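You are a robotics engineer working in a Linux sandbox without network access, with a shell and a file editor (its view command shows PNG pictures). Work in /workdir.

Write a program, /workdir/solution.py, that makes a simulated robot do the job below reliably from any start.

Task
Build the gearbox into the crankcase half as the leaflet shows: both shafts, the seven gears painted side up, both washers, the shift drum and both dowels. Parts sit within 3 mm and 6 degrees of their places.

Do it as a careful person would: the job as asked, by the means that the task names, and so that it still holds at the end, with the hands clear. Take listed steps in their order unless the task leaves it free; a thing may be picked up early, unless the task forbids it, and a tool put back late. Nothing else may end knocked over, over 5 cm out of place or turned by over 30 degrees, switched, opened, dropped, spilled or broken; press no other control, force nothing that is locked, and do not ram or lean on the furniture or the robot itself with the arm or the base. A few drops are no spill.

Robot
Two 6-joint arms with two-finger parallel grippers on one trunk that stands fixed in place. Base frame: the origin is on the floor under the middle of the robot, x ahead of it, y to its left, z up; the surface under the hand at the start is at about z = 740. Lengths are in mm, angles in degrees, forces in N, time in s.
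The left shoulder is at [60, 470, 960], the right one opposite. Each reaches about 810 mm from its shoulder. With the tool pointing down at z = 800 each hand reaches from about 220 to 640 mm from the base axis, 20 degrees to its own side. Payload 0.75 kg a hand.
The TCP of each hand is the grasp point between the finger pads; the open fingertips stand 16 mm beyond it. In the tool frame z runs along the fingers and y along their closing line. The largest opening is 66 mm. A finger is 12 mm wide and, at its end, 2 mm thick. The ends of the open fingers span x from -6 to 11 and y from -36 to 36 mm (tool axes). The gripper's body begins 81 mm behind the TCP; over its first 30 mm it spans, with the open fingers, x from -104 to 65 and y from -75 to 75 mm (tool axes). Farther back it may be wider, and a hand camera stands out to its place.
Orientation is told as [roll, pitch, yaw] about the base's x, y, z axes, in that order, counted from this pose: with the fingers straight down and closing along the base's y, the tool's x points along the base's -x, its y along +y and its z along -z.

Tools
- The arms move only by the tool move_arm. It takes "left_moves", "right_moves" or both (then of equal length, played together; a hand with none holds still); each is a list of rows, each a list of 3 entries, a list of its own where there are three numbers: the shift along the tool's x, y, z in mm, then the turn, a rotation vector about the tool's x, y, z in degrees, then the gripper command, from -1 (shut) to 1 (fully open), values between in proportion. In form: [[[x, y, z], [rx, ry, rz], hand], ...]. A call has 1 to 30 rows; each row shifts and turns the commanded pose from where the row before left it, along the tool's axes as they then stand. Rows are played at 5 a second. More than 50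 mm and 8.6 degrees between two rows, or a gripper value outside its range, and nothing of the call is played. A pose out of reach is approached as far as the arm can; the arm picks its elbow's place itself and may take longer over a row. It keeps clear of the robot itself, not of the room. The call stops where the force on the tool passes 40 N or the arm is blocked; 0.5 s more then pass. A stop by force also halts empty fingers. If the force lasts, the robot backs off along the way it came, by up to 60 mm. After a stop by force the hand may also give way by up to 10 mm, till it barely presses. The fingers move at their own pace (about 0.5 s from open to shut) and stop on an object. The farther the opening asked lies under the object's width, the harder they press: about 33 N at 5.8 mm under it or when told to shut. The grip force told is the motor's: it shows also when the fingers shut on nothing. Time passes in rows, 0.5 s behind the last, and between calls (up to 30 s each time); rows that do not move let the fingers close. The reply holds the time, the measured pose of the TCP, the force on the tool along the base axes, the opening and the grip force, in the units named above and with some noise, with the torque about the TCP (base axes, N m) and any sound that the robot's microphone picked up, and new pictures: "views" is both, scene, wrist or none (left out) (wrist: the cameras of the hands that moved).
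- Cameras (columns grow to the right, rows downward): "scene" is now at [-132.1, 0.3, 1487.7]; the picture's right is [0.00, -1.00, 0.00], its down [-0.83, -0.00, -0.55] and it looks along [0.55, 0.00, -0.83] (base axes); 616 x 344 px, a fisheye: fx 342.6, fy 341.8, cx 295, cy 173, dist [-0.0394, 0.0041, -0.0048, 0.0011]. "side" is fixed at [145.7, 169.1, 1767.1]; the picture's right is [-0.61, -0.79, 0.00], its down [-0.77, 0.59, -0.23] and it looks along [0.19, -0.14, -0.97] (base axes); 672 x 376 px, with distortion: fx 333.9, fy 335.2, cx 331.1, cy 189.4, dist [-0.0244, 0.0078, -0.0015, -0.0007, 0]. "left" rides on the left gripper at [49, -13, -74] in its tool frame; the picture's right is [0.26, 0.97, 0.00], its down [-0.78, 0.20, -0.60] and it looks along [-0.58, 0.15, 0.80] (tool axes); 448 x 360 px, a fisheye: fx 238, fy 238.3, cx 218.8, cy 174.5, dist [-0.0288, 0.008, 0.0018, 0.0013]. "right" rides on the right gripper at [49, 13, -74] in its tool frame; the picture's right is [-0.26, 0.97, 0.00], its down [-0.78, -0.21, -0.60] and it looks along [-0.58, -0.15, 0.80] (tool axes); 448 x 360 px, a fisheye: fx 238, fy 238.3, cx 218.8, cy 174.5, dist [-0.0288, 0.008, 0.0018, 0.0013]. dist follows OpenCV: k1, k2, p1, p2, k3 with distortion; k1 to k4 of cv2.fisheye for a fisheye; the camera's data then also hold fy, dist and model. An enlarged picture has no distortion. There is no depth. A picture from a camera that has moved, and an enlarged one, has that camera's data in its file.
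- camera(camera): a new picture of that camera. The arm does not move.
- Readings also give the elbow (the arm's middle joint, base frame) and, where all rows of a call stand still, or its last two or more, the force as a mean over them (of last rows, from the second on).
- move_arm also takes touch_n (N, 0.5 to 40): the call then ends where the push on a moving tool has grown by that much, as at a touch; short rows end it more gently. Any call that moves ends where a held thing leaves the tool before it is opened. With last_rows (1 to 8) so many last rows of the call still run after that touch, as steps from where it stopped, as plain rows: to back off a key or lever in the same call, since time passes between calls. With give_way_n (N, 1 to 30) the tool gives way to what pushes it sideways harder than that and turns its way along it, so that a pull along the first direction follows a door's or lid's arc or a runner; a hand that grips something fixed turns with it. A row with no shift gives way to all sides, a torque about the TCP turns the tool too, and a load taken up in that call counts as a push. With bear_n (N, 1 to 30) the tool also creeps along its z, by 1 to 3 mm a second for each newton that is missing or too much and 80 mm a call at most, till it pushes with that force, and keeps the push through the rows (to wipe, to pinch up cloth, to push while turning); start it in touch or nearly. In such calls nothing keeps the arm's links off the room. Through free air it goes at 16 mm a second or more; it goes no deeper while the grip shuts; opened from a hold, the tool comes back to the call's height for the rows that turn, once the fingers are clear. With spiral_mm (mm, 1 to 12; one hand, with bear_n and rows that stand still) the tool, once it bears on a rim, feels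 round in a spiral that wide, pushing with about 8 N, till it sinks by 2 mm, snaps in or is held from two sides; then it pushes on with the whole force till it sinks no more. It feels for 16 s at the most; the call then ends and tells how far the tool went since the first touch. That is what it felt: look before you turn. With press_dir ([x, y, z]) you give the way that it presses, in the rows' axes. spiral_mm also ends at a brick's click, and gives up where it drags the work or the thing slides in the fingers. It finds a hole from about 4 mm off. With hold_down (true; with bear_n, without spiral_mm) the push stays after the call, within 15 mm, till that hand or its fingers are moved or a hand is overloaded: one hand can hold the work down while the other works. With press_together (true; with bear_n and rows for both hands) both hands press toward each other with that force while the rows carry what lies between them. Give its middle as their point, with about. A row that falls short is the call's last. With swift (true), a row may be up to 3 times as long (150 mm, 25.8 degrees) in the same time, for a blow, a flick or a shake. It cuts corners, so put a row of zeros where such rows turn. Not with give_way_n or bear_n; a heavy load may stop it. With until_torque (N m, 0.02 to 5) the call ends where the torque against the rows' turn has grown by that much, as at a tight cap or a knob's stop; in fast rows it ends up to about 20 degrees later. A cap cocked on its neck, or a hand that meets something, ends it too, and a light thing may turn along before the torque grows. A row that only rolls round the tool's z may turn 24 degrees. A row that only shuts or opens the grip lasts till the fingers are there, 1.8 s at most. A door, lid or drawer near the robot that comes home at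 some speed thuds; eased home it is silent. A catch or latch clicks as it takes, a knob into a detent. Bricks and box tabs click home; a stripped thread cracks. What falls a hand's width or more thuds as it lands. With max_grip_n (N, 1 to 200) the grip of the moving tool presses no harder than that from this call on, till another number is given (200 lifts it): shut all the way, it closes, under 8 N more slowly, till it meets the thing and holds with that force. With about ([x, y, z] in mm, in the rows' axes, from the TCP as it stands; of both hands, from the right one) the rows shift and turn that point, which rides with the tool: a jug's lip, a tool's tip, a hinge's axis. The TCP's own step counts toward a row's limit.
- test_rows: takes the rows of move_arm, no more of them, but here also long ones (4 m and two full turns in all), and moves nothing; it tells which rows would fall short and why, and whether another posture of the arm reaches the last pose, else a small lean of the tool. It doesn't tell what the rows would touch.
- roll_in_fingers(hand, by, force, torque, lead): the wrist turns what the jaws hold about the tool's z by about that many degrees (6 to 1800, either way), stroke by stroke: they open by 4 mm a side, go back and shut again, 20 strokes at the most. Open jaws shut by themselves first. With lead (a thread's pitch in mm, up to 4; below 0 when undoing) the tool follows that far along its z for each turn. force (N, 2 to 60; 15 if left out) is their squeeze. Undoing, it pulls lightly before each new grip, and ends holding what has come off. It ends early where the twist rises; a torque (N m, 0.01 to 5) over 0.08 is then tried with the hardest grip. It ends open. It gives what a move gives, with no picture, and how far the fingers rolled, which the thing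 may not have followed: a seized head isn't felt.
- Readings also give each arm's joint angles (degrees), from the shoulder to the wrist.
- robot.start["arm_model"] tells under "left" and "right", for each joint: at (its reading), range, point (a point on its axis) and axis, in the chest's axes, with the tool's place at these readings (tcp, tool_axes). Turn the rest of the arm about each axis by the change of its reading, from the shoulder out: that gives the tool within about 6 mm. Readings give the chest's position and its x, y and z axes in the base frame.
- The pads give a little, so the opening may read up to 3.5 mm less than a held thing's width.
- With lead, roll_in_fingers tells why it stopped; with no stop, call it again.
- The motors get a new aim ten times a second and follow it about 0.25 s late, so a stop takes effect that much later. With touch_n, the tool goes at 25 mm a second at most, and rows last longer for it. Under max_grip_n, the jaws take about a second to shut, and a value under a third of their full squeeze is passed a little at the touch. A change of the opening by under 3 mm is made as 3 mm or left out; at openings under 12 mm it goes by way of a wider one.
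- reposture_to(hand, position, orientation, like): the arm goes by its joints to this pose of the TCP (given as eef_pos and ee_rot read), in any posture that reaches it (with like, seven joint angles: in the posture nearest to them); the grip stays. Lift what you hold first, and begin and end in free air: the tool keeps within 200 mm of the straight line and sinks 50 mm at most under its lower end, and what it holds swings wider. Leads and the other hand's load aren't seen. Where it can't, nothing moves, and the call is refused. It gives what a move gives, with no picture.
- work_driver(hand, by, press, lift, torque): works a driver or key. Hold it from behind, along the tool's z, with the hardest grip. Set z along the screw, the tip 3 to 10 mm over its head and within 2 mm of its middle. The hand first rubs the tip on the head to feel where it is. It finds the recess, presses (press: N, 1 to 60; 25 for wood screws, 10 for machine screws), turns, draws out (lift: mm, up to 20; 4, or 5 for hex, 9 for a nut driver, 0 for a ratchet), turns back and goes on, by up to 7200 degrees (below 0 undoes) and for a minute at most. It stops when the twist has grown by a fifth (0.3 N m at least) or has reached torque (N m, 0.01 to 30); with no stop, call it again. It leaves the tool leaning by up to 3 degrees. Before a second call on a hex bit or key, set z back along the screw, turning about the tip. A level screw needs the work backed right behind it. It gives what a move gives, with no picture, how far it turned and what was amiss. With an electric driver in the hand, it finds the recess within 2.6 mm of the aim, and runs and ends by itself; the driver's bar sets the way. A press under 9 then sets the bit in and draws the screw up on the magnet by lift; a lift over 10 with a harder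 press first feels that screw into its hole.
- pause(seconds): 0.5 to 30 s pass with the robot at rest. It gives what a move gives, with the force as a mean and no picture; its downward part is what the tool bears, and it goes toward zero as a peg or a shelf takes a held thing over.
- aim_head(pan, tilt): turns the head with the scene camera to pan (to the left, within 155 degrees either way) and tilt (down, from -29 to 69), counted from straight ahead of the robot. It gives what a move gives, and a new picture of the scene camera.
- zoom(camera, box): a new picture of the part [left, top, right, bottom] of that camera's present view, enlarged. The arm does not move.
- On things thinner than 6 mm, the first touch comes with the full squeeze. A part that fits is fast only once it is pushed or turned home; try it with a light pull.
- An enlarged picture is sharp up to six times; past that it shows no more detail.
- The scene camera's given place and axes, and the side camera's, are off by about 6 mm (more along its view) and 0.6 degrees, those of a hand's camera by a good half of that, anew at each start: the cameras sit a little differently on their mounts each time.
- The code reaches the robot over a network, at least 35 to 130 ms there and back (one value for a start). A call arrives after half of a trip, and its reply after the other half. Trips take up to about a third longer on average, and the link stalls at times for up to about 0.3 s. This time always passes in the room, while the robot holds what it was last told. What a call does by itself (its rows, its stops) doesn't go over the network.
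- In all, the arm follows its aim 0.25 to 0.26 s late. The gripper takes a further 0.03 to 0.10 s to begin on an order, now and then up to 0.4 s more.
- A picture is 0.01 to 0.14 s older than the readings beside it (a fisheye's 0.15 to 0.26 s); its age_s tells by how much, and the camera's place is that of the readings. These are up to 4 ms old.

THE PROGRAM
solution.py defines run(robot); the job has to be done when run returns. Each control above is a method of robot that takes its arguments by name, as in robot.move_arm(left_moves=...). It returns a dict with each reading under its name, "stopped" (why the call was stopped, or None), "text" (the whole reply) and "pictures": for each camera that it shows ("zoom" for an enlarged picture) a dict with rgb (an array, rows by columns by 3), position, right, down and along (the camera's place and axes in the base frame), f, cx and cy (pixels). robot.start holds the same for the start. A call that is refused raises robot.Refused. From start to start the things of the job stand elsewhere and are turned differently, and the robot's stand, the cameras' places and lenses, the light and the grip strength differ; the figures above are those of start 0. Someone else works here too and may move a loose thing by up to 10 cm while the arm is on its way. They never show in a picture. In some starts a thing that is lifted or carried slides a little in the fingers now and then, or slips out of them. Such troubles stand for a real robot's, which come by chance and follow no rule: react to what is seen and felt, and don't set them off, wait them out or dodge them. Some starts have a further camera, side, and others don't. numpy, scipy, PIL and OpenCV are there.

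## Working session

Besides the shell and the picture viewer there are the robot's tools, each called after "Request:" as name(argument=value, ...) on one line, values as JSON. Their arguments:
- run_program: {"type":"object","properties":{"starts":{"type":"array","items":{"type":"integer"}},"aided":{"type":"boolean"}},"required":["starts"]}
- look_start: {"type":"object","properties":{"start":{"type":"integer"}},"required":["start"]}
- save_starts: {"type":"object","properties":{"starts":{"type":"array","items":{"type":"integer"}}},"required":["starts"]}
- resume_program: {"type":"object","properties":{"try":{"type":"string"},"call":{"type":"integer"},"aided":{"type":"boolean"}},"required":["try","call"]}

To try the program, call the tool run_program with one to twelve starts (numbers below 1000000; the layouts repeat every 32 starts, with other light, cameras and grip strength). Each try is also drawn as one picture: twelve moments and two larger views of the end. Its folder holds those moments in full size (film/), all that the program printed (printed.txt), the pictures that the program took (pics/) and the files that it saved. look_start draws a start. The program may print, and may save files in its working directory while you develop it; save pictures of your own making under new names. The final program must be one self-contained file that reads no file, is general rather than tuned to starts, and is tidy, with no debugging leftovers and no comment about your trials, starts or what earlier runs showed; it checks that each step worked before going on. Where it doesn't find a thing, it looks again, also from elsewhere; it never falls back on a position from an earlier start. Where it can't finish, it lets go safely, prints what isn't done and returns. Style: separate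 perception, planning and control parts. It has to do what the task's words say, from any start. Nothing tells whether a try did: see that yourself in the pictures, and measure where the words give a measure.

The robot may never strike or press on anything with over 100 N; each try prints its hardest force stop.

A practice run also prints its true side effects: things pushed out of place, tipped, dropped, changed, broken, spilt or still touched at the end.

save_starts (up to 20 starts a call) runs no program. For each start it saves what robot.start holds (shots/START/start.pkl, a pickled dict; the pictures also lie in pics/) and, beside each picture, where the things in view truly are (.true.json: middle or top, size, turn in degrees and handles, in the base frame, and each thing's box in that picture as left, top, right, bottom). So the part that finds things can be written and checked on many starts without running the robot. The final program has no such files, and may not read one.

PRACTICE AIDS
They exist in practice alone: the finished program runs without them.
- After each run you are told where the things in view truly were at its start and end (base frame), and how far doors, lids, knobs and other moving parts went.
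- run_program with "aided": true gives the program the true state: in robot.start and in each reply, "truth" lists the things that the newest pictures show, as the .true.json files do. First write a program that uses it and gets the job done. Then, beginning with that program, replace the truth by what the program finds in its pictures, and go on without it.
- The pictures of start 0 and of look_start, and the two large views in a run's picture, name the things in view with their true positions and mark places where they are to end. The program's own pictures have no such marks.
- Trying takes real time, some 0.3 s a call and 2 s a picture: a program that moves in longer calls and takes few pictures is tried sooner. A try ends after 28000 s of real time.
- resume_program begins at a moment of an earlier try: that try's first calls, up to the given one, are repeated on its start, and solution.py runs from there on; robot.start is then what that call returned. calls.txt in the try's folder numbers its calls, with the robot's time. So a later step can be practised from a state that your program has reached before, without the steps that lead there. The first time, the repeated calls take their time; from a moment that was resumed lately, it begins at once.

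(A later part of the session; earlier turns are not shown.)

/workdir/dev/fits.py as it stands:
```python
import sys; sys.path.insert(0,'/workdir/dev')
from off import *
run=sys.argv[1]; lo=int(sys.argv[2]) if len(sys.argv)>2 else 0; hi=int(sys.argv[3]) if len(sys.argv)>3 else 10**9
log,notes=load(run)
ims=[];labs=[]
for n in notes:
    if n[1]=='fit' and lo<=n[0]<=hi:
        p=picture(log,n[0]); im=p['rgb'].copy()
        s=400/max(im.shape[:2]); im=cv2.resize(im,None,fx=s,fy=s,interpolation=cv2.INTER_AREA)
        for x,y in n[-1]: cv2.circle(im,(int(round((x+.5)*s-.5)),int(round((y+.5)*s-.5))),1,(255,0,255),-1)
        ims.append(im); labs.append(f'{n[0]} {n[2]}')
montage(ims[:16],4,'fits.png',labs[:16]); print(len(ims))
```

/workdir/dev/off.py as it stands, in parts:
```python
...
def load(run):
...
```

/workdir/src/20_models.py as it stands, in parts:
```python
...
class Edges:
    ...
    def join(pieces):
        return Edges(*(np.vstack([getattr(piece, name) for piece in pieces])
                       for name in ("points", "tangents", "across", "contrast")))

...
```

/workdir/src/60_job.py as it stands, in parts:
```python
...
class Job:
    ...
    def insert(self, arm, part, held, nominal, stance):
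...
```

```bash
cd /workdir; grep -v "  move" runs/011_start0/trace.txt | grep -v " look " | cut -c1-260; tail -22 runs/011_start0/trace.txt | cut -c1-200; python3 dev/fits.py 011 0 260
```

```text
   6 plan main shaft 0.03081909726628024 ('right', array([-0.12,  0.  , -0.99]), array([ 8.23,  0.  , 56.65]))
  26 measure main shaft 155 186 174 186 [  84.88 -188.8   744.16] [0. 0. 1.] moved [-0.12  0.    0.16]
  34 at part 0.6055621496403774 [-0.76 -0.58 -0.61]
  35 gripped 16.1 [-0.93 -0.28 -0.39]
  44 held main shaft 37 54 shift [-1.28 -0.78 -0.27] turn [ 0.03 -0.98 -0.  ] w 16.1
  49 over mouth [-0.09 -0.26 -3.09]
  56 entered -0.5761715276674977 [-0.95 -0.19 -9.42]
  71 down 1.2367359811012193 [-1.77 -0.69 -0.24]
  77 measure main shaft 133 183 147 183 [ -0.72   0.22 766.04] [0. 0. 1.] moved [-0.72  0.22  0.34]
  77 seat miss [-0.72  0.22  0.34]
  77 plan countershaft 0.14517960269668692 ('right', array([-0.12,  0.  , -0.99]), array([ 7.98,  0.  , 54.66]))
  80 measure countershaft 141 181 164 181 [  35.36 -238.6   744.05] [ 0. -0.  1.] moved [0.36 0.2  0.05]
  87 at part 0.21196245999408347 [-0.24 -0.18 -0.21]
  88 gripped 16.0 [-0.25  0.02 -0.02]
  97 held countershaft 57 66 shift [-0.5  -0.65 -0.62] turn [-0.04 -1.22  0.01] w 16.0
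 106 over mouth [-0.81 -1.05 -3.14]
 111 entered 0.4459464050491988 [ -1.61  -0.06 -10.45]
 123 down 1.6244999702149698 [-2.12 -0.69 -0.62]
 129 measure countershaft 136 181 158 181 [ -0.35 -38.49 766.9 ] [ 0. -0.  1.] moved [-0.35  0.31  1.2 ]
 129 seat miss [-0.35  0.31  1.2 ]
 129 plan red gear 2.1104511090760996 ('left', array([-0.34,  0.  , -0.94]), array([ 5.14,  0.  , 17.25]))
 147 measure red gear 71 84 79 84 [ 41.1  240.57 739.98] [ 0. -0.  1.] moved [ 0.1   0.37 -0.02]
 152 at part 0.16311137823333866 [ 1.22 -0.13 -0.16]
 153 gripped 54.5 [ 0.81  0.17 -0.16]
 156 held red gear 59 75 shift [-0.6   1.07  0.02] turn [ 0.12 -0.88 -0.04] w 54.5
 162 over mouth [-0.08  0.3  -3.41]
 166 entered -0.6129339075498592 [ -0.21   0.09 -57.39]
 174 down 0.47975277700288643 [-0.4   0.14  0.52]
 180 measure red gear 32 32 33 33 [  0.31 -38.91 784.29] [-0.  0.  1.] moved [ 0.6  -0.34  0.59]
 180 seat miss [ 0.31 -0.11  0.59]
 180 plan yellow gear 2.101368934178204 ('left', array([ 0.34,  0.  , -0.94]), array([-0.14,  0.  , 17.25]))
 184 measure yellow gear 72 84 82 84 [221.26 219.38 739.47] [-0.  0.  1.] moved [-0.74  0.18 -0.53]
 189 at part 0.5181927116134375 [-0.11  0.64 -0.52]
 190 gripped 47.8 [-1.07  0.92 -0.75]
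 193 held yellow gear 74 85 shift [ 2.22  1.26 -0.06] turn [0.03 0.18 0.01] w 47.8
 195 over mouth [ 0.62  0.22 -4.87]
 199 entered -0.10260386975596703 [ -0.25   0.37 -52.9 ]
 206 down -0.8198552223606157 [0.37 0.37 1.82]
 212 measure yellow gear 30 30 30 30 [ -0.72 -38.83 799.11] [ 0. -0.  1.] moved [-0.44 -0.26  0.41]
 212 seat miss [-0.72 -0.03  0.41]
 212 plan green gear 1.3762150897921732 ('left', array([-0.34,  0.  , -0.94]), array([ 5.14,  0.  , 17.25]))
 216 measure green gear 68 84 68 84 [  4.57 165.04 739.79] [ 0. -0.  1.] moved [ 0.57 -0.16 -0.21]
 223 at part 0.44201283728591534 [ 0.28 -0.6  -0.44]
 224 gripped 41.5 [-0.4   0.89 -0.19]
 227 held green gear 55 75 shift [-0.97  1.36  0.32] turn [-0.2  -0.84  0.07] w 41.5
 232 over mouth [ 0.04  0.26 -3.06]
 235 entered 0.04685191722796844 [ -0.2   -0.28 -48.05]
 247 down 2.1829830961772814 [-1.79  1.01 -1.18]
 253 measure green gear 29 30 29 29 [  0.37 -39.22 814.47] [-0.  0.  1.] moved [ 0.66 -0.65  0.77]
 253 seat miss [ 0.37 -0.42  0.77]
 253 plan blue gear 0.19231884995963577 ('right', array([ 0.,  0., -1.]), array([ 2.5,  0. , 16.5]))
 257 measure blue gear 66 84 84 84 [-145.09  -62.85  740.54] [-0. -0.  1.] moved [0.91 0.95 0.54]
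 265 at part 0.39922902490752676 [ 1.24  1.29 -0.4 ]
 266 gripped 34.7 [ 0.1   1.98 -0.22]
 269 held blue gear 54 84 shift [-0.07 -0.72  0.78] turn [ 0.02 -0.63 -0.  ] w 34.7
 271 over mouth [-0.1   0.28 -3.1 ]
 274 entered -0.28892698556217056 [  0.02   0.54 -32.71]
 288 down 1.1644020431220952 [-1.91 -0.82 -0.16]
 294 measure blue gear 33 33 34 34 [ -0.47 -38.32 829.71] [-0. -0.  1.] moved [-0.18  0.25  1.01]
 294 seat miss [-0.47  0.48  1.01]
 294 plan white gear 0.8938976445828886 ('left', array([-0.24,  0.  , -0.97]), array([ 4.27,  0.  , 17.12]))
 298 measure white gear 68 80 75 80 [-176.95  177.11  740.04] [-0.  0.  1.] moved [-0.95 -1.09  0.04]
 306 at part 0.06560108403346021 [-0.81  0.73 -0.07]
 307 gripped 26.2 [-0.49  0.25  0.13]
 310 held white gear 60 74 shift [ 1.48  1.28 -0.4 ] turn [ 0.02 -0.34 -0.  ] w 26.2
 313 over mouth [ 0.13 -0.22 -1.69]
 315 entered -1.8153082616997835 [  0.61  -0.94 -77.18]
 332 down 2.2364020669946285 [-1.98  1.17 -1.24]
 338 measure white gear 25 27 26 26 [  0.36  -0.25 800.6 ] [ 0. -0.  1.] moved [ 0.5  -0.91  1.9 ]
 338 seat miss [ 0.36 -0.25  1.9 ]
 338 plan orange gear 0.5903166479973299 ('right', array([-0.12,  0.  , -0.99]), array([ 3.33,  0.  , 16.76]))
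 342 measure orange gear 75 84 84 84 [-168.43   43.56  739.69] [-0.  0.  1.] moved [-0.43  0.36 -0.31]
 357 at part 1.100727233704788 [-0.1  -1.35 -1.1 ]
 358 gripped 33.0 [ 0.58  0.54 -1.01]
 361 held orange gear 72 84 shift [ 1.2  -0.71  0.11] turn [-0.04 -0.96  0.01] w 33.0
 364 over mouth [ 0.05  0.32 -2.38]
 369 entered -2.6128180958373832 [ -0.13   0.02 -61.39]
 386 down 1.6000843438607717 [-1.55 -0.62 -0.6 ]
 392 measure orange gear 33 33 32 32 [ -0.45   0.73 814.81] [-0. -0.  1.] moved [-0.31  0.08  1.11]
 392 seat miss [-0.45  0.73  1.11]
 392 plan purple gear 0.600385708347589 ('left', array([-0.24,  0.  , -0.97]), array([ 4.27,  0.  , 17.12]))
 396 measure purple gear 69 84 72 84 [-112.94  210.83  739.54] [-0. -0.  1.] moved [ 0.06 -0.37 -0.46]
 409 at part 0.39325347896976837 [-0.26  0.02 -0.39]
 410 gripped 39.5 [ 0.98 -0.15 -0.3 ]
 413 held purple gear 51 83 shift [-0.04  1.38 -0.17] turn [-0.16 -0.68  0.04] w 39.5
 420 over mouth [-0.25  0.34 -5.54]
 425 entered 0.518707011991637 [ -0.21   0.2  -49.52]
 437 down 2.1063556535450516 [-1.74  1.23 -1.11]
 443 measure purple gear 35 35 34 34 [  0.43  -0.57 829.56] [-0.01  0.    1.  ] moved [ 0.57 -1.23  0.86]
 443 seat miss [ 0.43 -0.57  0.86]
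 443 plan countershaft's washer 0.8771193005998758 ('right', array([ 0.,  0., -1.]), array([ 2.5,  0. , 15. ]))
 447 measure countershaft's washer 80 81 56 81 [-133.39 -184.1   747.98] [ 0. -0.  1.] moved [-0.39 -0.3   0.98]
 455 at part 0.40147627135900166 [0.3  0.64 1.1 ]
 456 gripped 26.2 [-0.38 -0.22  1.8 ]
 459 held countershaft's washer 40 70 shift [ 2.8  -0.41 -0.13] turn [-0.33 -2.07  0.01] w 26.2
 462 over mouth [ 0.39  0.54 -2.96]
 465 entered -0.21246885907396518 [ -0.48  -0.47 -13.79]
 467 down 0.6893451386818015 [-0.79  0.25  0.31]
 473 measure countershaft's washer 32 43 33 45 [ -0.68 -38.62 846.75] [-0.01 -0.01  1.  ] moved [-0.4  -0.05  3.05]
 473 seat miss [-0.68  0.18  3.05]
 473 plan main shaft's washer 1.0129488957622321 ('right', array([-0.12,  0.  , -0.99]), array([ 4.58,  0.  , 15.57]))
 476 measure main shaft's washer 81 81 63 81 [-151.79 -277.07  740.75] [ 0. -0.  1.] moved [-0.79 -0.27  0.75]
 487 STOPPED stopped in row 1 (right hand): the force on the tool passed its limit at 46 N (the readings are from after the stop); the commanded pose is now the measured one
 488 TROUBLE stopped in row 1 (right hand): the force on the tool passed its limit at 46 N (the readings are from after the stop); the commanded pose is now the measured one
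 468     move 1 [  1.95 -33.61 860.04] miss [-0.11  0.19  0.18] lead [ 0.11 -1.2  -1.28  0.07  0.4   0.12]
 470     move 4 [  1.91 -34.57 901.26] miss [0.24 0.86 1.32] lead [ 0.14 -2.51 -1.5   0.02  0.4   0.1 ]
 472 look right 295 304 [-0.27  0.2   0.09 -0.01 -0.03  0.  ]
 473 measure countershaft's washer 32 43 33 45 [ -0.68 -38.62 846.75] [-0.01 -0.01  1.  ] moved [-0.4  -0.05  3.05]
 473 seat miss [-0.68  0.18  3.05]
 473 plan main shaft's washer 1.0129488957622321 ('right', array([-0.12,  0.  , -0.99]), array([ 4.58,  0.  , 15.57]))
 474     move 3 [-147.83 -272.22  796.72] miss [-5.47 -3.25 -0.72] lead [ 0.17 -1.36 -0.04  0.29 -0.2  -0.01]
 475 look right 0 0 [0. 0. 0. 0. 0. 0.]
 476 measure main shaft's washer 81 81 63 81 [-151.79 -277.07  740.75] [ 0. -0.  1.] moved [-0.79 -0.27  0.75]
 477     move 1 [-146.38 -271.79  784.39] miss [-8.06 -4.41 -4.38] lead [ 0.54  0.09  0.09  0.14 -0.27  0.3 ]
 478     move 1 [-149.7  -273.39  778.12] miss [-4.5  -2.5  -2.15] lead [ 0.49  0.18 -0.1   0.2   0.06  0.35]
 479     move 1 [-152.45 -274.15  774.99] miss [-1.71 -1.63 -0.95] lead [ 0.5   0.08  0.05 -0.05 -0.22  0.37]
 480     move 1 [-154.08 -275.16  773.89] miss [-0.06 -0.61  0.09] lead [ 0.23 -0.56 -0.08 -0.21 -0.07  0.65]
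 481     move 1 [-154.53 -275.53  764.61] miss [ 0.32 -0.38 -0.05] lead [ 0.32  0.1  -0.13 -0.39 -0.08  1.1 ]
 482     move 1 [-154.29 -276.35  759.83] miss [0.16 0.55 0.78] lead [ 0.26 -0.02 -0.55 -0.22  0.12  0.57]
 483     move 1 [-154.01 -276.28  757.75] miss [-0.11  0.5  -1.92] lead [ 0.51  0.49 -0.65  0.06 -0.11  0.36]
 484     move 1 [-153.83 -276.07  757.75] miss [-0.31  0.32 -2.49] lead [ 0.64  0.88 -0.66 -0.04 -0.46  0.61]
 485     move 1 [-153.65 -275.86  757.65] miss [-0.49  0.1  -2.39] lead [ 0.68  1.22 -0.66 -0.03 -0.71  0.63]
 486     move 1 [-153.55 -275.76  757.65] miss [-0.59 -0.   -2.39] lead [ 0.68  1.56 -0.63  0.13 -1.02  0.35]
 487 STOPPED stopped in row 1 (right hand): the force on the tool passed its limit at 46 N (the readings are from after the stop); the commanded pose is now the measured one
 488     move 1 [-153.95 -276.41  757.84] miss [-0.18  0.65 -2.58] lead [ 0.01  0.04 -0.04 -0.02  0.01 -0.08]
 488 TROUBLE stopped in row 1 (right hand): the force on the tool passed its limit at 46 N (the readings are from after the stop); the commanded pose is now the measured one
16
```

View /workdir/view/fits.png

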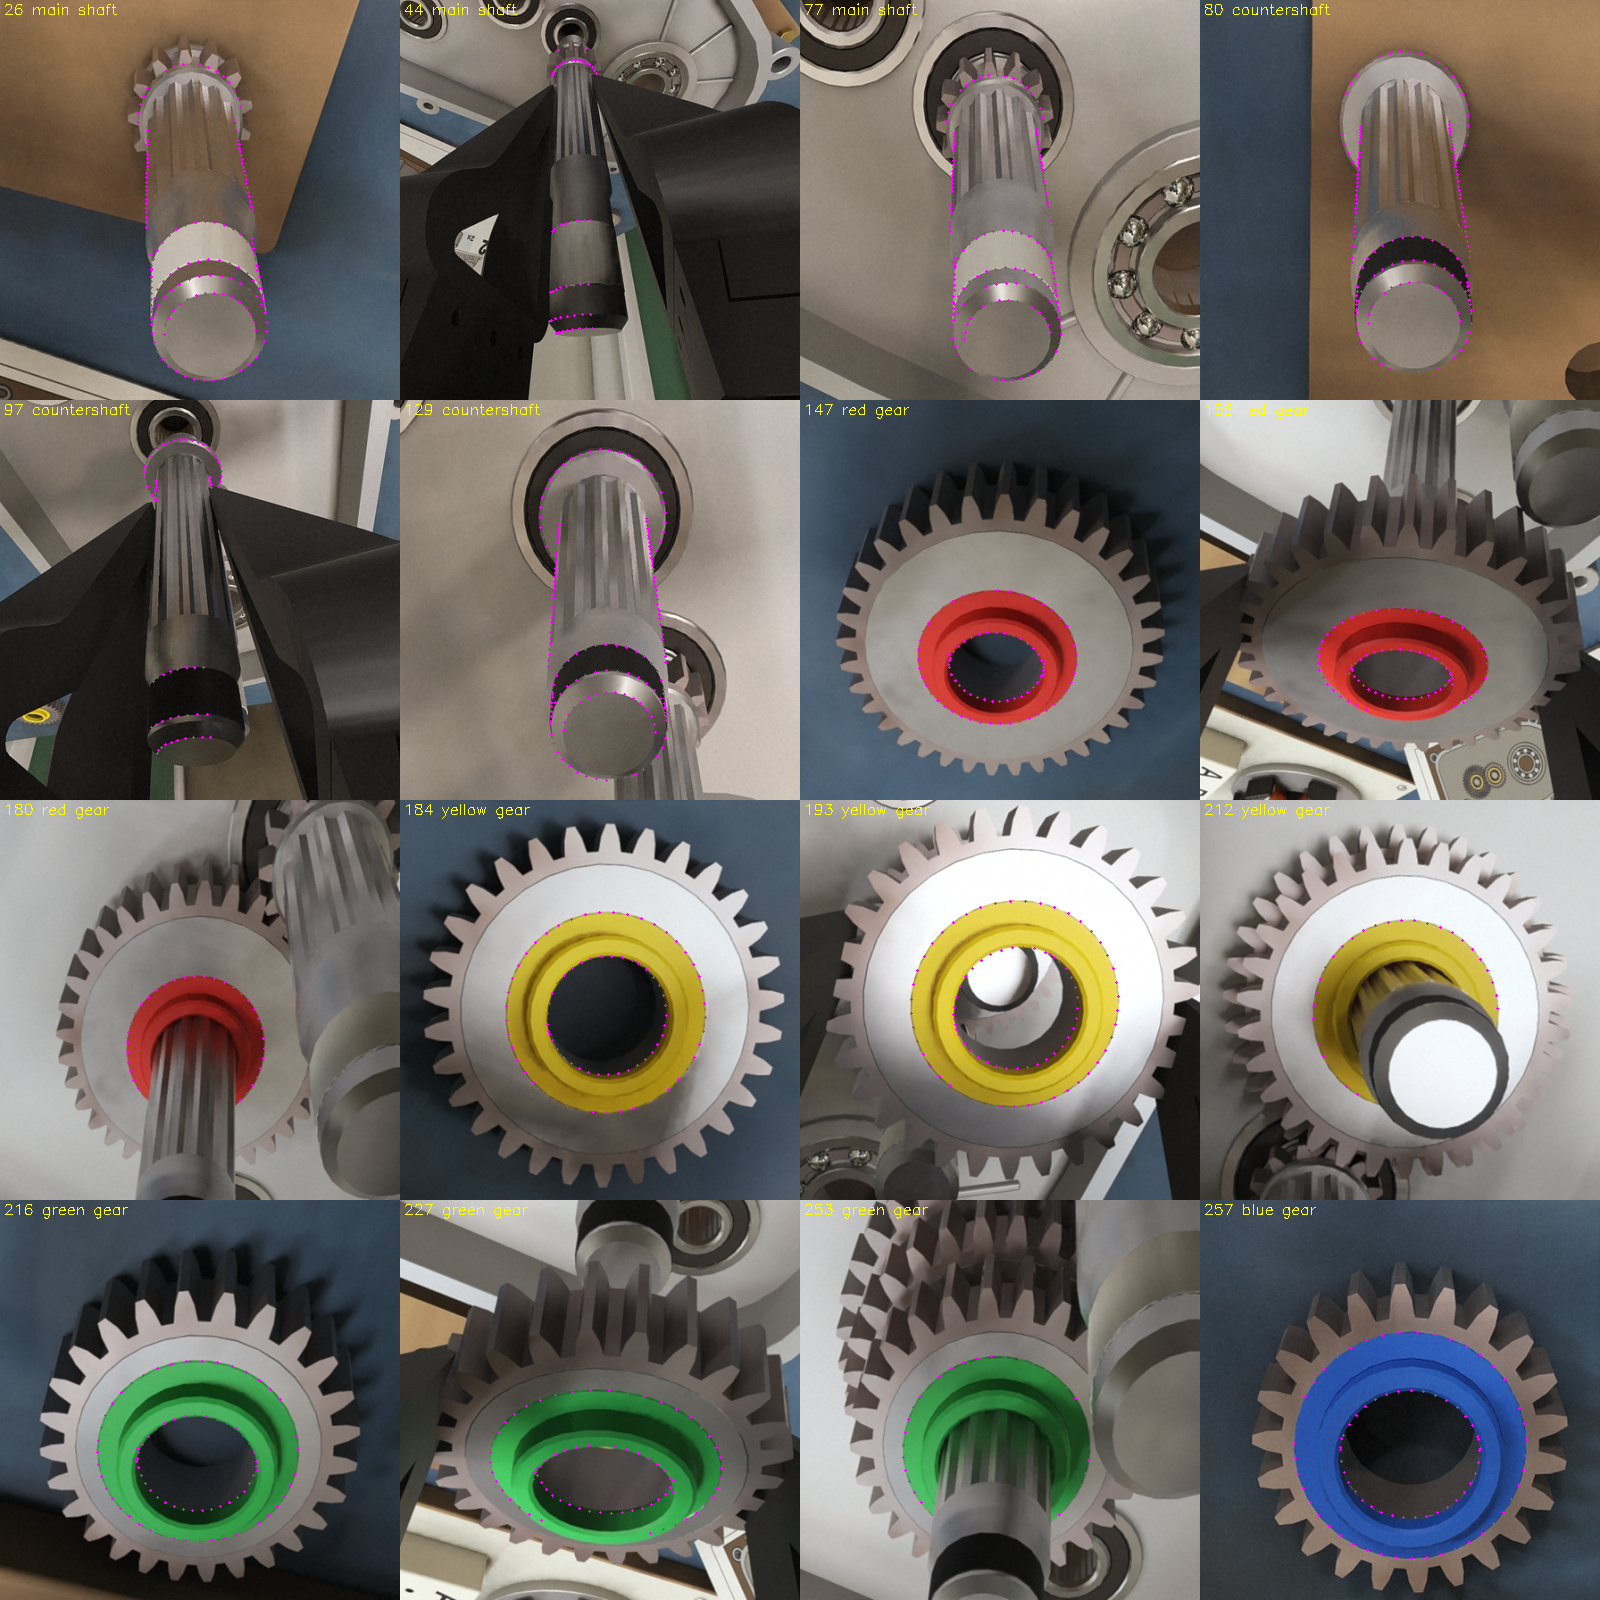

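```bash
cd /workdir; awk '($1>=44 && $1<=77) || ($1>=336 && $1<=392)' runs/011_start0/trace.txt | cut -c1-150
```

```text
  44 held main shaft 37 54 shift [-1.28 -0.78 -0.27] turn [ 0.03 -0.98 -0.  ] w 16.1
  45     move 1 [  0.09   0.89 847.7 ] miss [0.31 0.7  1.79] lead [-0.07 -0.5  -0.47  0.16 -0.24 -0.18]
  46     move 1 [  0.84   2.19 841.79] miss [-0.29 -0.33  1.15] lead [ 0.12 -0.53 -0.83  0.12  0.04  0.02]
  47     move 1 [  0.09   0.96 841.79] miss [0.54 0.97 0.82] lead [ 0.06 -1.75 -0.83  0.15 -0.06 -0.07]
  48     move 1 [  1.33   2.8  842.89] miss [-0.67 -0.82 -0.01] lead [ 0.1  -1.58 -1.06  0.13  0.36 -0.08]
  49     move 1 [  0.75   2.07 841.97] miss [-0.15 -0.19  0.53] lead [ 0.08 -1.77 -0.57  0.03  0.41  0.03]
  49 over mouth [-0.09 -0.26 -3.09]
  50     move 1 [  0.13   1.87 839.86] miss [ 0.56 -0.02 -0.89] lead [ 0.01 -0.21 -0.95  0.03  0.37 -0.13]
  51     move 1 [  0.91   1.77 837.76] miss [-0.22 -0.08 -0.9 ] lead [-0.06 -0.32 -0.61  0.08  0.08 -0.19]
  52     move 1 [  1.69   1.78 835.18] miss [-0.98 -0.08 -0.42] lead [ 0.13 -0.28 -0.68  0.19  0.32 -0.1 ]
  53     move 1 [  1.59   1.78 834.98] miss [-1.05 -0.17 -2.09] lead [ 0.26 -1.02 -0.23  0.14 -0.17  0.11]
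  54     move 1 [  1.18   1.81 834.21] miss [-0.65 -0.2  -1.33] lead [ 0.19 -1.03 -0.33  0.36 -0.09 -0.02]
  55     move 1 [  1.08   1.81 833.72] miss [-0.76 -0.16 -0.83] lead [ 0.23 -1.68 -0.16  0.28 -0.27 -0.08]
  56     move 1 [  1.17   1.71 832.31] miss [-0.82 -0.06  0.57] lead [ 0.27 -1.7  -0.35  0.25  0.    0.04]
  56 entered -0.5761715276674977 [-0.95 -0.19 -9.42]
  57     move 1 [  1.22   1.52 825.83] miss [-0.93  0.08 -2.51] lead [ 0.21 -0.18 -0.7   0.26  0.23  0.11]
  58     move 1 [  1.31   1.62 823.33] miss [-1.06 -0.01 -1.44] lead [ 0.25 -0.18 -0.57  0.33  0.15  0.14]
  59     move 1 [  1.31   1.62 823.33] miss [-1.06 -0.02 -1.44] lead [ 0.28 -0.13 -0.47  0.35  0.21  0.16]
  60     move 1 [  1.41   1.62 823.33] miss [-1.16 -0.02 -1.44] lead [ 0.31 -0.08 -0.36  0.36  0.1   0.17]
  61     move 1 [  1.41   1.62 823.23] miss [-1.16 -0.01 -1.34] lead [ 0.32 -0.02 -0.3   0.36 -0.02  0.19]
  62     move 1 [  1.51   1.72 823.23] miss [-1.26 -0.11 -1.34] lead [ 0.33  0.01 -0.18  0.37 -0.11  0.19]
  63     move 1 [  1.51   1.72 823.23] miss [-1.25 -0.11 -1.34] lead [ 0.34  0.07 -0.12  0.37 -0.26  0.2 ]
  64     move 1 [  1.6    1.82 823.13] miss [-1.34 -0.22 -1.24] lead [ 0.35  0.18 -0.16  0.37 -0.2   0.21]
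  65     move 1 [  1.57   1.85 823.13] miss [-1.32 -0.27 -1.24] lead [ 0.35  0.48 -0.61  0.37  0.41  0.23]
  66     move 1 [  1.71   2.01 823.22] miss [-1.49 -0.52 -1.33] lead [ 0.33  0.2  -0.19  0.43 -0.38  0.17]
  67     move 1 [  1.7    2.02 823.23] miss [-1.43 -0.4  -1.34] lead [ 0.34 -1.18  0.03  0.41 -0.54  0.09]
  68     move 1 [  1.67   1.95 823.13] miss [-1.41 -0.36 -1.24] lead [ 0.35  0.67 -0.42  0.4   0.17 -0.02]
  69     move 1 [  1.58   1.94 823.23] miss [-1.36 -0.43 -1.34] lead [ 0.33  0.7  -0.62  0.43 -0.04 -0.1 ]
  70     move 1 [  1.69   2.03 823.13] miss [-1.45 -0.5  -1.24] lead [ 0.33  0.67 -0.41  0.44 -0.29 -0.13]
  71     move 1 [  1.68   1.94 823.13] miss [-1.43 -0.38 -1.24] lead [ 0.33  0.84 -0.23  0.44 -0.18 -0.09]
  71 down 1.2367359811012193 [-1.77 -0.69 -0.24]
  72     move 1 [  1.58   1.74 823.33] miss [ 0.1  0.2 -0.2] lead [ 0.05 -1.62 -0.85  0.13  0.28 -0.06]
  74     move 8 [ -0.27   0.69 920.44] miss [ 1.86  0.86 -1.5 ] lead [ 0.   -2.23 -1.85 -0.06  0.73 -0.02]
  76 look right 352 362 [-0.27 -0.03  0.12 -0.09 -0.05 -0.  ]
  77 measure main shaft 133 183 147 183 [ -0.72   0.22 766.04] [0. 0. 1.] moved [-0.72  0.22  0.34]
  77 seat miss [-0.72  0.22  0.34]
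  77 plan countershaft 0.14517960269668692 ('right', array([-0.12,  0.  , -0.99]), array([ 7.98,  0.  , 54.66]))
 337 look left 219 244 [ 0.37  0.69 -0.35 -0.18  0.12 -0.07]
 338 measure white gear 25 27 26 26 [  0.36  -0.25 800.6 ] [ 0. -0.  1.] moved [ 0.5  -0.91  1.9 ]
 338 seat miss [ 0.36 -0.25  1.9 ]
 338 plan orange gear 0.5903166479973299 ('right', array([-0.12,  0.  , -0.99]), array([ 3.33,  0.  , 16.76]))
 339     move 3 [-146.04  539.84 1049.97] miss [-3.62 -2.11 -5.39] lead [ 0.15 -1.07  0.14 -0.    0.    0.52]
 340     move 3 [-169.89   41.95  803.7 ] miss [0.7  1.68 1.53] lead [ 0.13 -0.27 -1.    0.04  0.    0.18]
 341 look right 0 0 [0. 0. 0. 0. 0. 0.]
 342 measure orange gear 75 84 84 84 [-168.43   43.56  739.69] [-0.  0.  1.] moved [-0.43  0.36 -0.31]
 343     move 1 [-168.01   46.6   785.31] miss [-1.73 -2.95 -2.19] lead [ 0.04 -0.18 -0.91 -0.03  0.41 -0.05]
 344     move 1 [-169.42   45.17  782.61] miss [-0.21 -1.23 -1.5 ] lead [ 0.25 -1.37 -0.39 -0.14  0.05  0.25]
 345     move 1 [-170.05   43.62  764.59] miss [ 0.33  0.02 -0.88] lead [-0.07  0.15 -1.03  0.29  0.64 -0.11]
 346     move 1 [-171.04   42.34  757.96] miss [1.38 1.6  2.62] lead [-0.06 -0.24 -1.27  0.06  0.28 -0.04]
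 347     move 1 [-170.84   42.74  757.76] miss [ 1.22  1.26 -1.03] lead [-0.11  0.18 -1.72 -0.04  0.73  0.25]
 348     move 1 [-170.26   43.65  757.75] miss [ 0.65  0.36 -1.03] lead [-0.11  0.32 -1.85 -0.06  0.96  0.2 ]
 349     move 1 [-169.96   44.75  757.84] miss [ 0.34 -0.76 -1.11] lead [-0.15  0.13 -1.28  0.03  0.34  0.08]
 350     move 1 [-169.86   44.84  757.73] miss [ 0.24 -0.84 -1.  ] lead [-0.12 -0.13 -0.71 -0.05  0.15  0.03]
 351     move 1 [-169.86   44.74  757.83] miss [ 0.26 -0.74 -1.1 ] lead [-0.14 -1.   -0.61  0.02  0.08 -0.06]
 352     move 1 [-169.67   45.04  757.73] miss [ 0.07 -1.05 -1.  ] lead [-0.14 -0.21 -0.53  0.03  0.09 -0.09]
 353     move 1 [-169.7    45.25  757.93] miss [ 0.09 -1.27 -1.2 ] lead [-0.15 -2.04 -0.56  0.02  0.2  -0.11]
 354     move 1 [-169.6    45.35  757.83] miss [-0.02 -1.4  -1.09] lead [-0.15 -2.1  -0.25  0.05 -0.11 -0.17]
 355     move 1 [-169.52   45.35  757.93] miss [-0.09 -1.41 -1.2 ] lead [-0.14 -1.95 -0.37  0.02  0.05 -0.15]
 356     move 1 [-169.53   45.36  757.93] miss [-0.09 -1.42 -1.2 ] lead [-0.1  -0.42 -0.45 -0.15  0.12  0.11]
 357     move 1 [-169.52   45.25  757.83] miss [-0.1  -1.32 -1.1 ] lead [-0.08  0.52 -0.38 -0.14  0.24  0.15]
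 357 at part 1.100727233704788 [-0.1  -1.35 -1.1 ]
 358 gripped 33.0 [ 0.58  0.54 -1.01]
 359     move 8 [ -1.38   1.12 921.49] miss [1.6  0.13 1.24] lead [ 0.01 -1.14 -1.32 -0.05  0.58  0.51]
 360 look right 184 192 [ 0.43 -0.25 -0.03  0.05  0.12 -0.01]
 361 held orange gear 72 84 shift [ 1.2  -0.71  0.11] turn [-0.04 -0.96  0.01] w 33.0
 362     move 1 [ -0.99   2.45 908.92] miss [0.59 1.16 3.19] lead [ 0.19 -0.22 -1.31  0.01  0.27  0.04]
 363     move 1 [ -1.09   3.03 904.73] miss [0.83 0.76 1.25] lead [ 0.19 -0.23 -1.25  0.02  0.06 -0.08]
 364     move 1 [ -0.3    3.54 904.34] miss [0.05 0.3  1.59] lead [ 0.13 -1.42 -1.5  -0.03  0.4   0.09]
 364 over mouth [ 0.05  0.32 -2.38]
 365     move 1 [ -0.32   4.04 901.63] miss [ 0.05 -0.19 -0.29] lead [ 0.17 -0.14 -1.07 -0.03  0.35  0.14]
 366     move 1 [ -0.32   4.03 899.23] miss [ 0.07 -0.19 -0.61] lead [ 0.02 -0.21 -0.83  0.08  0.12 -0.09]
 367     move 1 [ -0.04   4.33 897.94] miss [-0.22 -0.47 -1.7 ] lead [ 0.03 -0.14 -0.68  0.07  0.06 -0.04]
 368     move 1 [  0.25   4.53 897.33] miss [-0.53 -0.68 -1.38] lead [ 0.05 -2.16 -0.43  0.04 -0.05 -0.04]
 369     move 1 [ -0.15   3.81 893.34] miss [-0.12  0.01  2.62] lead [ 0.06 -2.64 -0.96  0.12  0.43 -0.1 ]
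 369 entered -2.6128180958373832 [ -0.13   0.02 -61.39]
 370     move 1 [  0.21   4.59 886.73] miss [-0.51 -0.78 -2.39] lead [ 0.14 -0.09 -0.76  0.06  0.21 -0.1 ]
 371     move 1 [ -0.32   3.65 878.35] miss [ 0.02  0.12 -0.6 ] lead [ 0.06  0.09 -1.14  0.14  0.41 -0.13]
 372     move 1 [  0.03   3.94 870.05] miss [-0.32 -0.14 -0.7 ] lead [ 0.13  0.21 -1.26  0.13  0.57 -0.02]
 373     move 1 [  0.08   3.81 860.86] miss [-0.42 -0.04  0.2 ] lead [ 0.17  0.06 -1.05  0.17  0.39  0.  ]
 374     move 1 [  0.33   4.29 851.96] miss [-0.66 -0.5  -0.1 ] lead [ 0.22  0.09 -1.08  0.17  0.57 -0.07]
 375     move 1 [  0.17   4.07 843.26] miss [-0.53 -0.3  -0.29] lead [ 0.21  0.04 -0.95  0.12  0.42  0.13]
 376     move 1 [  0.43   4.25 834.07] miss [-0.79 -0.48  0.2 ] lead [ 0.21 -0.17 -0.59  0.18  0.17  0.07]
 377     move 1 [  0.91   4.45 832.67] miss [-1.24 -0.62 -1.71] lead [ 0.26 -0.09 -0.4   0.16  0.02  0.16]
 378     move 1 [  0.9    4.45 832.85] miss [-1.26 -0.64 -1.89] lead [ 0.35 -2.54 -0.09 -0.   -0.31  0.21]
 379     move 1 [  0.99   4.56 832.86] miss [-1.32 -0.78 -1.89] lead [ 0.33 -2.45 -0.01  0.1  -0.38  0.15]
 380     move 1 [  0.98   4.37 832.77] miss [-1.34 -0.62 -1.8 ] lead [ 0.34 -2.33  0.01  0.13 -0.44  0.14]
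 381     move 1 [  0.97   4.37 832.77] miss [-1.36 -0.65 -1.79] lead [ 0.37 -2.26  0.11  0.07 -0.6   0.2 ]
 382     move 1 [  0.96   4.18 832.68] miss [-1.34 -0.47 -1.7 ] lead [ 0.37 -2.06 -0.05  0.07 -0.52  0.28]
 383     move 1 [  0.93   4.02 832.61] miss [-1.32 -0.31 -1.63] lead [ 0.36  0.68 -0.83  0.15  0.25  0.1 ]
 384     move 1 [  0.94   4.01 832.6 ] miss [-1.36 -0.33 -1.61] lead [ 0.38  0.91 -1.04  0.25  0.23  0.03]
 385     move 1 [  1.04   4.1  832.6 ] miss [-1.45 -0.42 -1.61] lead [ 0.4   1.01 -1.01  0.2   0.15  0.15]
 386     move 1 [  1.04   4.2  832.6 ] miss [-1.45 -0.51 -1.61] lead [ 0.4   1.1  -0.95  0.2   0.05  0.27]
 386 down 1.6000843438607717 [-1.55 -0.62 -0.6 ]
 387     move 1 [  1.35   4.1  834.08] miss [-0.31  0.11 -1.48] lead [ 0.15 -1.36 -0.97  0.    0.1   0.18]
 389     move 8 [  1.     3.86 920.4 ] miss [ 0.85  0.65 -1.47] lead [ 0.07 -1.97 -2.3  -0.03  1.09  0.22]
 391 look right 239 249 [ 1.12 -0.15 -0.21  0.05  0.19  0.02]
 392 measure orange gear 33 33 32 32 [ -0.45   0.73 814.81] [-0. -0.  1.] moved [-0.31  0.08  1.11]
 392 seat miss [-0.45  0.73  1.11]
 392 plan purple gear 0.600385708347589 ('left', array([-0.24,  0.  , -0.97]), array([ 4.27,  0.  , 17.12]))
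```

```bash
cd /workdir; awk '($1<=26) || ($1>=129 && $1<=147) || $1==255 || $1==254|| $1==295 || $1==339 || $1==393|| $1==444' runs/011_start0/trace.txt | grep move | cut -c1-150; python3 - <<'EOF'
import sys; sys.path.insert(0,'/workdir/dev')
from off import *
log,notes=load('011')
for i in (0,1,3,488):
    print(log[i][0],log[i][1]); print('\n'.join(l for l in log[i][2]['text'].split('\n') if 'eef' in l or 'ee_rot' in l or not l.startswith(('left','right','chest','head'))))
EOF
```

```text
   2     move 1 [ 266.2  524.2 1040.1] miss [-1.85  0.55  2.57] lead [-0.3  -1.46  0.27  0.    0.06 -0.13]
   4     move 1 [ 264.9 -523.5 1040.3] miss [-0.55 -1.25  2.37] lead [-0.58 -1.03  0.    0.09 -0.16 -0.41]
   7     move 3 [ 57.26 -54.13 924.5 ] miss [-1.44  2.36  4.42] lead [-0.06 -1.22 -0.45  0.3   0.09  0.07]
  10     move 3 [-145.44  -52.3   931.47] miss [-2.12  1.1   6.57] lead [-0.04 -1.66  0.1  -0.01 -0.37 -0.61]
  13     move 3 [  63.05 -138.1   940.57] miss [0.65 3.01 5.68] lead [-0.08 -1.14 -0.44  0.52 -0.08 -0.12]
  15     move 3 [-109.04   21.21  927.97] miss [-1.09  3.15  7.61] lead [ 0.03 -1.3  -0.91 -0.2   0.2  -0.24]
  17     move 3 [-103.58 -142.44  937.29] miss [-0.42  1.57  6.53] lead [-0.07 -1.34 -0.14  0.32 -0.16 -0.46]
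  20     move 3 [-118.91   21.2   926.59] miss [-0.69  3.01  5.62] lead [-0.04 -1.2  -0.65 -0.22 -0.04  0.26]
  22     move 3 [ 60.68 -54.09 948.98] miss [-0.31  3.36  7.05] lead [-0.08 -0.98 -1.26  0.36  0.41  0.04]
  24     move 3 [  85.67 -190.85  904.16] miss [0.42 2.68 8.07] lead [ 0.05 -1.67 -0.22 -0.21 -0.16  0.38]
  26 measure main shaft 155 186 174 186 [  84.88 -188.8   744.16] [0. 0. 1.] moved [-0.12  0.    0.16]
 129 measure countershaft 136 181 158 181 [ -0.35 -38.49 766.9 ] [ 0. -0.  1.] moved [-0.35  0.31  1.2 ]
 130     move 3 [-148.69 -512.46 1049.8 ] miss [-2.8   0.49 -5.38] lead [ 0.4  -0.93  0.   -0.24 -0.02  0.53]
 131     move 3 [  6.24  44.7  952.4 ] miss [-1.14 -3.05 -0.28] lead [ 0.14 -0.9  -0.32  0.15 -0.19  0.1 ]
 133     move 3 [-130.35   -7.96  932.25] miss [-1.12 -1.61  5.08] lead [ 0.17 -1.49 -0.12 -0.56  0.02 -0.21]
 135     move 3 [ 52.28  89.83 962.35] miss [ 0.32 -1.78  8.59] lead [-0.03 -1.76 -0.18  0.21 -0.24  0.16]
 137     move 3 [-102.38  106.55  955.68] miss [-0.76 -1.06  7.02] lead [ 0.01 -1.73  0.11  0.06 -0.34 -0.18]
 139     move 3 [100.7  147.24 955.7 ] miss [ 0.98 -1.11  3.57] lead [-0.09 -0.91 -1.16  0.26  0.29  0.14]
 141     move 3 [-128.37    4.99  922.52] miss [-0.52 -1.52 10.5 ] lead [ 0.06 -2.15 -0.16 -0.25  0.02 -0.06]
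 143     move 3 [ 24.34 170.58 936.31] miss [ 1.85 -0.78  8.53] lead [-0.23 -1.61 -0.53  0.29  0.33 -0.15]
 145     move 3 [ 38.64 243.2  800.1 ] miss [ 1.83 -2.08  5.15] lead [-0.01 -1.49 -0.04  0.17 -0.19 -0.33]
 147 measure red gear 71 84 79 84 [ 41.1  240.57 739.98] [ 0. -0.  1.] moved [ 0.1   0.37 -0.02]
 254     move 3 [-147.19  537.25 1048.76] miss [-2.41  0.33 -4.34] lead [-0.14 -0.82 -0.42  0.08  0.4   0.01]
 255     move 3 [-143.28  -61.74  805.04] miss [-0.55 -0.81 -0.04] lead [ 0.12 -0.29 -0.8   0.15  0.29 -0.06]
 295     move 3 [-149.28 -513.33 1048.64] miss [-2.2   1.2  -4.21] lead [ 0.43 -0.78 -0.25 -0.16  0.28  0.64]
 339     move 3 [-146.04  539.84 1049.97] miss [-3.62 -2.11 -5.39] lead [ 0.15 -1.07  0.14 -0.    0.    0.52]
 393     move 3 [-145.52 -513.49 1050.55] miss [-6.05  1.36 -6.2 ] lead [ 0.23 -1.32  0.08 -0.13  0.28  0.44]
 444     move 3 [-146.53  538.64 1049.92] miss [-3.03 -0.89 -5.25] lead [ 0.25 -1.11  0.22 -0.05 -0.08  0.4 ]
start {}
time_s: 0.0
left_eef_pos: [334.6, 116.2, 1003.7]
left_ee_rot: [0.6, 0.4, 0.0]
right_eef_pos: [314.4, -163.3, 1059.9]
right_ee_rot: [-0.5, 0.5, 0.0]
reposture_to {'hand': 'left', 'position': [334.6, 116.2, 1003.7], 'orientation': [0.6000000000000001, 0.4000000000000006, -4.969616689786745e-17], 'like': [52.2, 18.4, 0.0, 75.8, 0.0, 86.5, 52.1]}
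time_s: 0.8
left_eef_pos: [334.7, 116.5, 1001.8]
left_ee_rot: [0.8, 0.5, 0.0]
right_eef_pos: [314.7, -162.9, 1059.8]
right_ee_rot: [-0.4, 0.4, 0.0]
reposture_to {'hand': 'right', 'position': [314.4, -163.3, 1059.9], 'orientation': [-0.5, 0.5000000000000071, 0.0], 'like': [50.3, 8.1, 0.0, 79.9, 0.1, 92.8, 50.2]}
time_s: 5.4
left_eef_pos: [265.4, 524.8, 1039.5]
left_ee_rot: [-0.1, 0.8, 14.9]
right_eef_pos: [314.2, -163.3, 1058.2]
right_ee_rot: [-0.6, 0.5, 0.0]
reposture_to {'hand': 'right', 'position': [261.2, -293.9, 758.3], 'orientation': [-1.1000000000000079, -8.299999999999992, 150.0], 'like': [35.3, 17.7, 0.0, 137.3, 16.8, 28.5, -129.6]}
time_s: 587.8
left_eef_pos: [265.0, 525.7, 1048.5]
left_ee_rot: [-0.2, -1.1, 15.0]
right_eef_pos: [261.1, -294.0, 758.4]
right_ee_rot: [-1.1, -8.3, 149.9]
stops so far: 1, the hardest at 46 N
```

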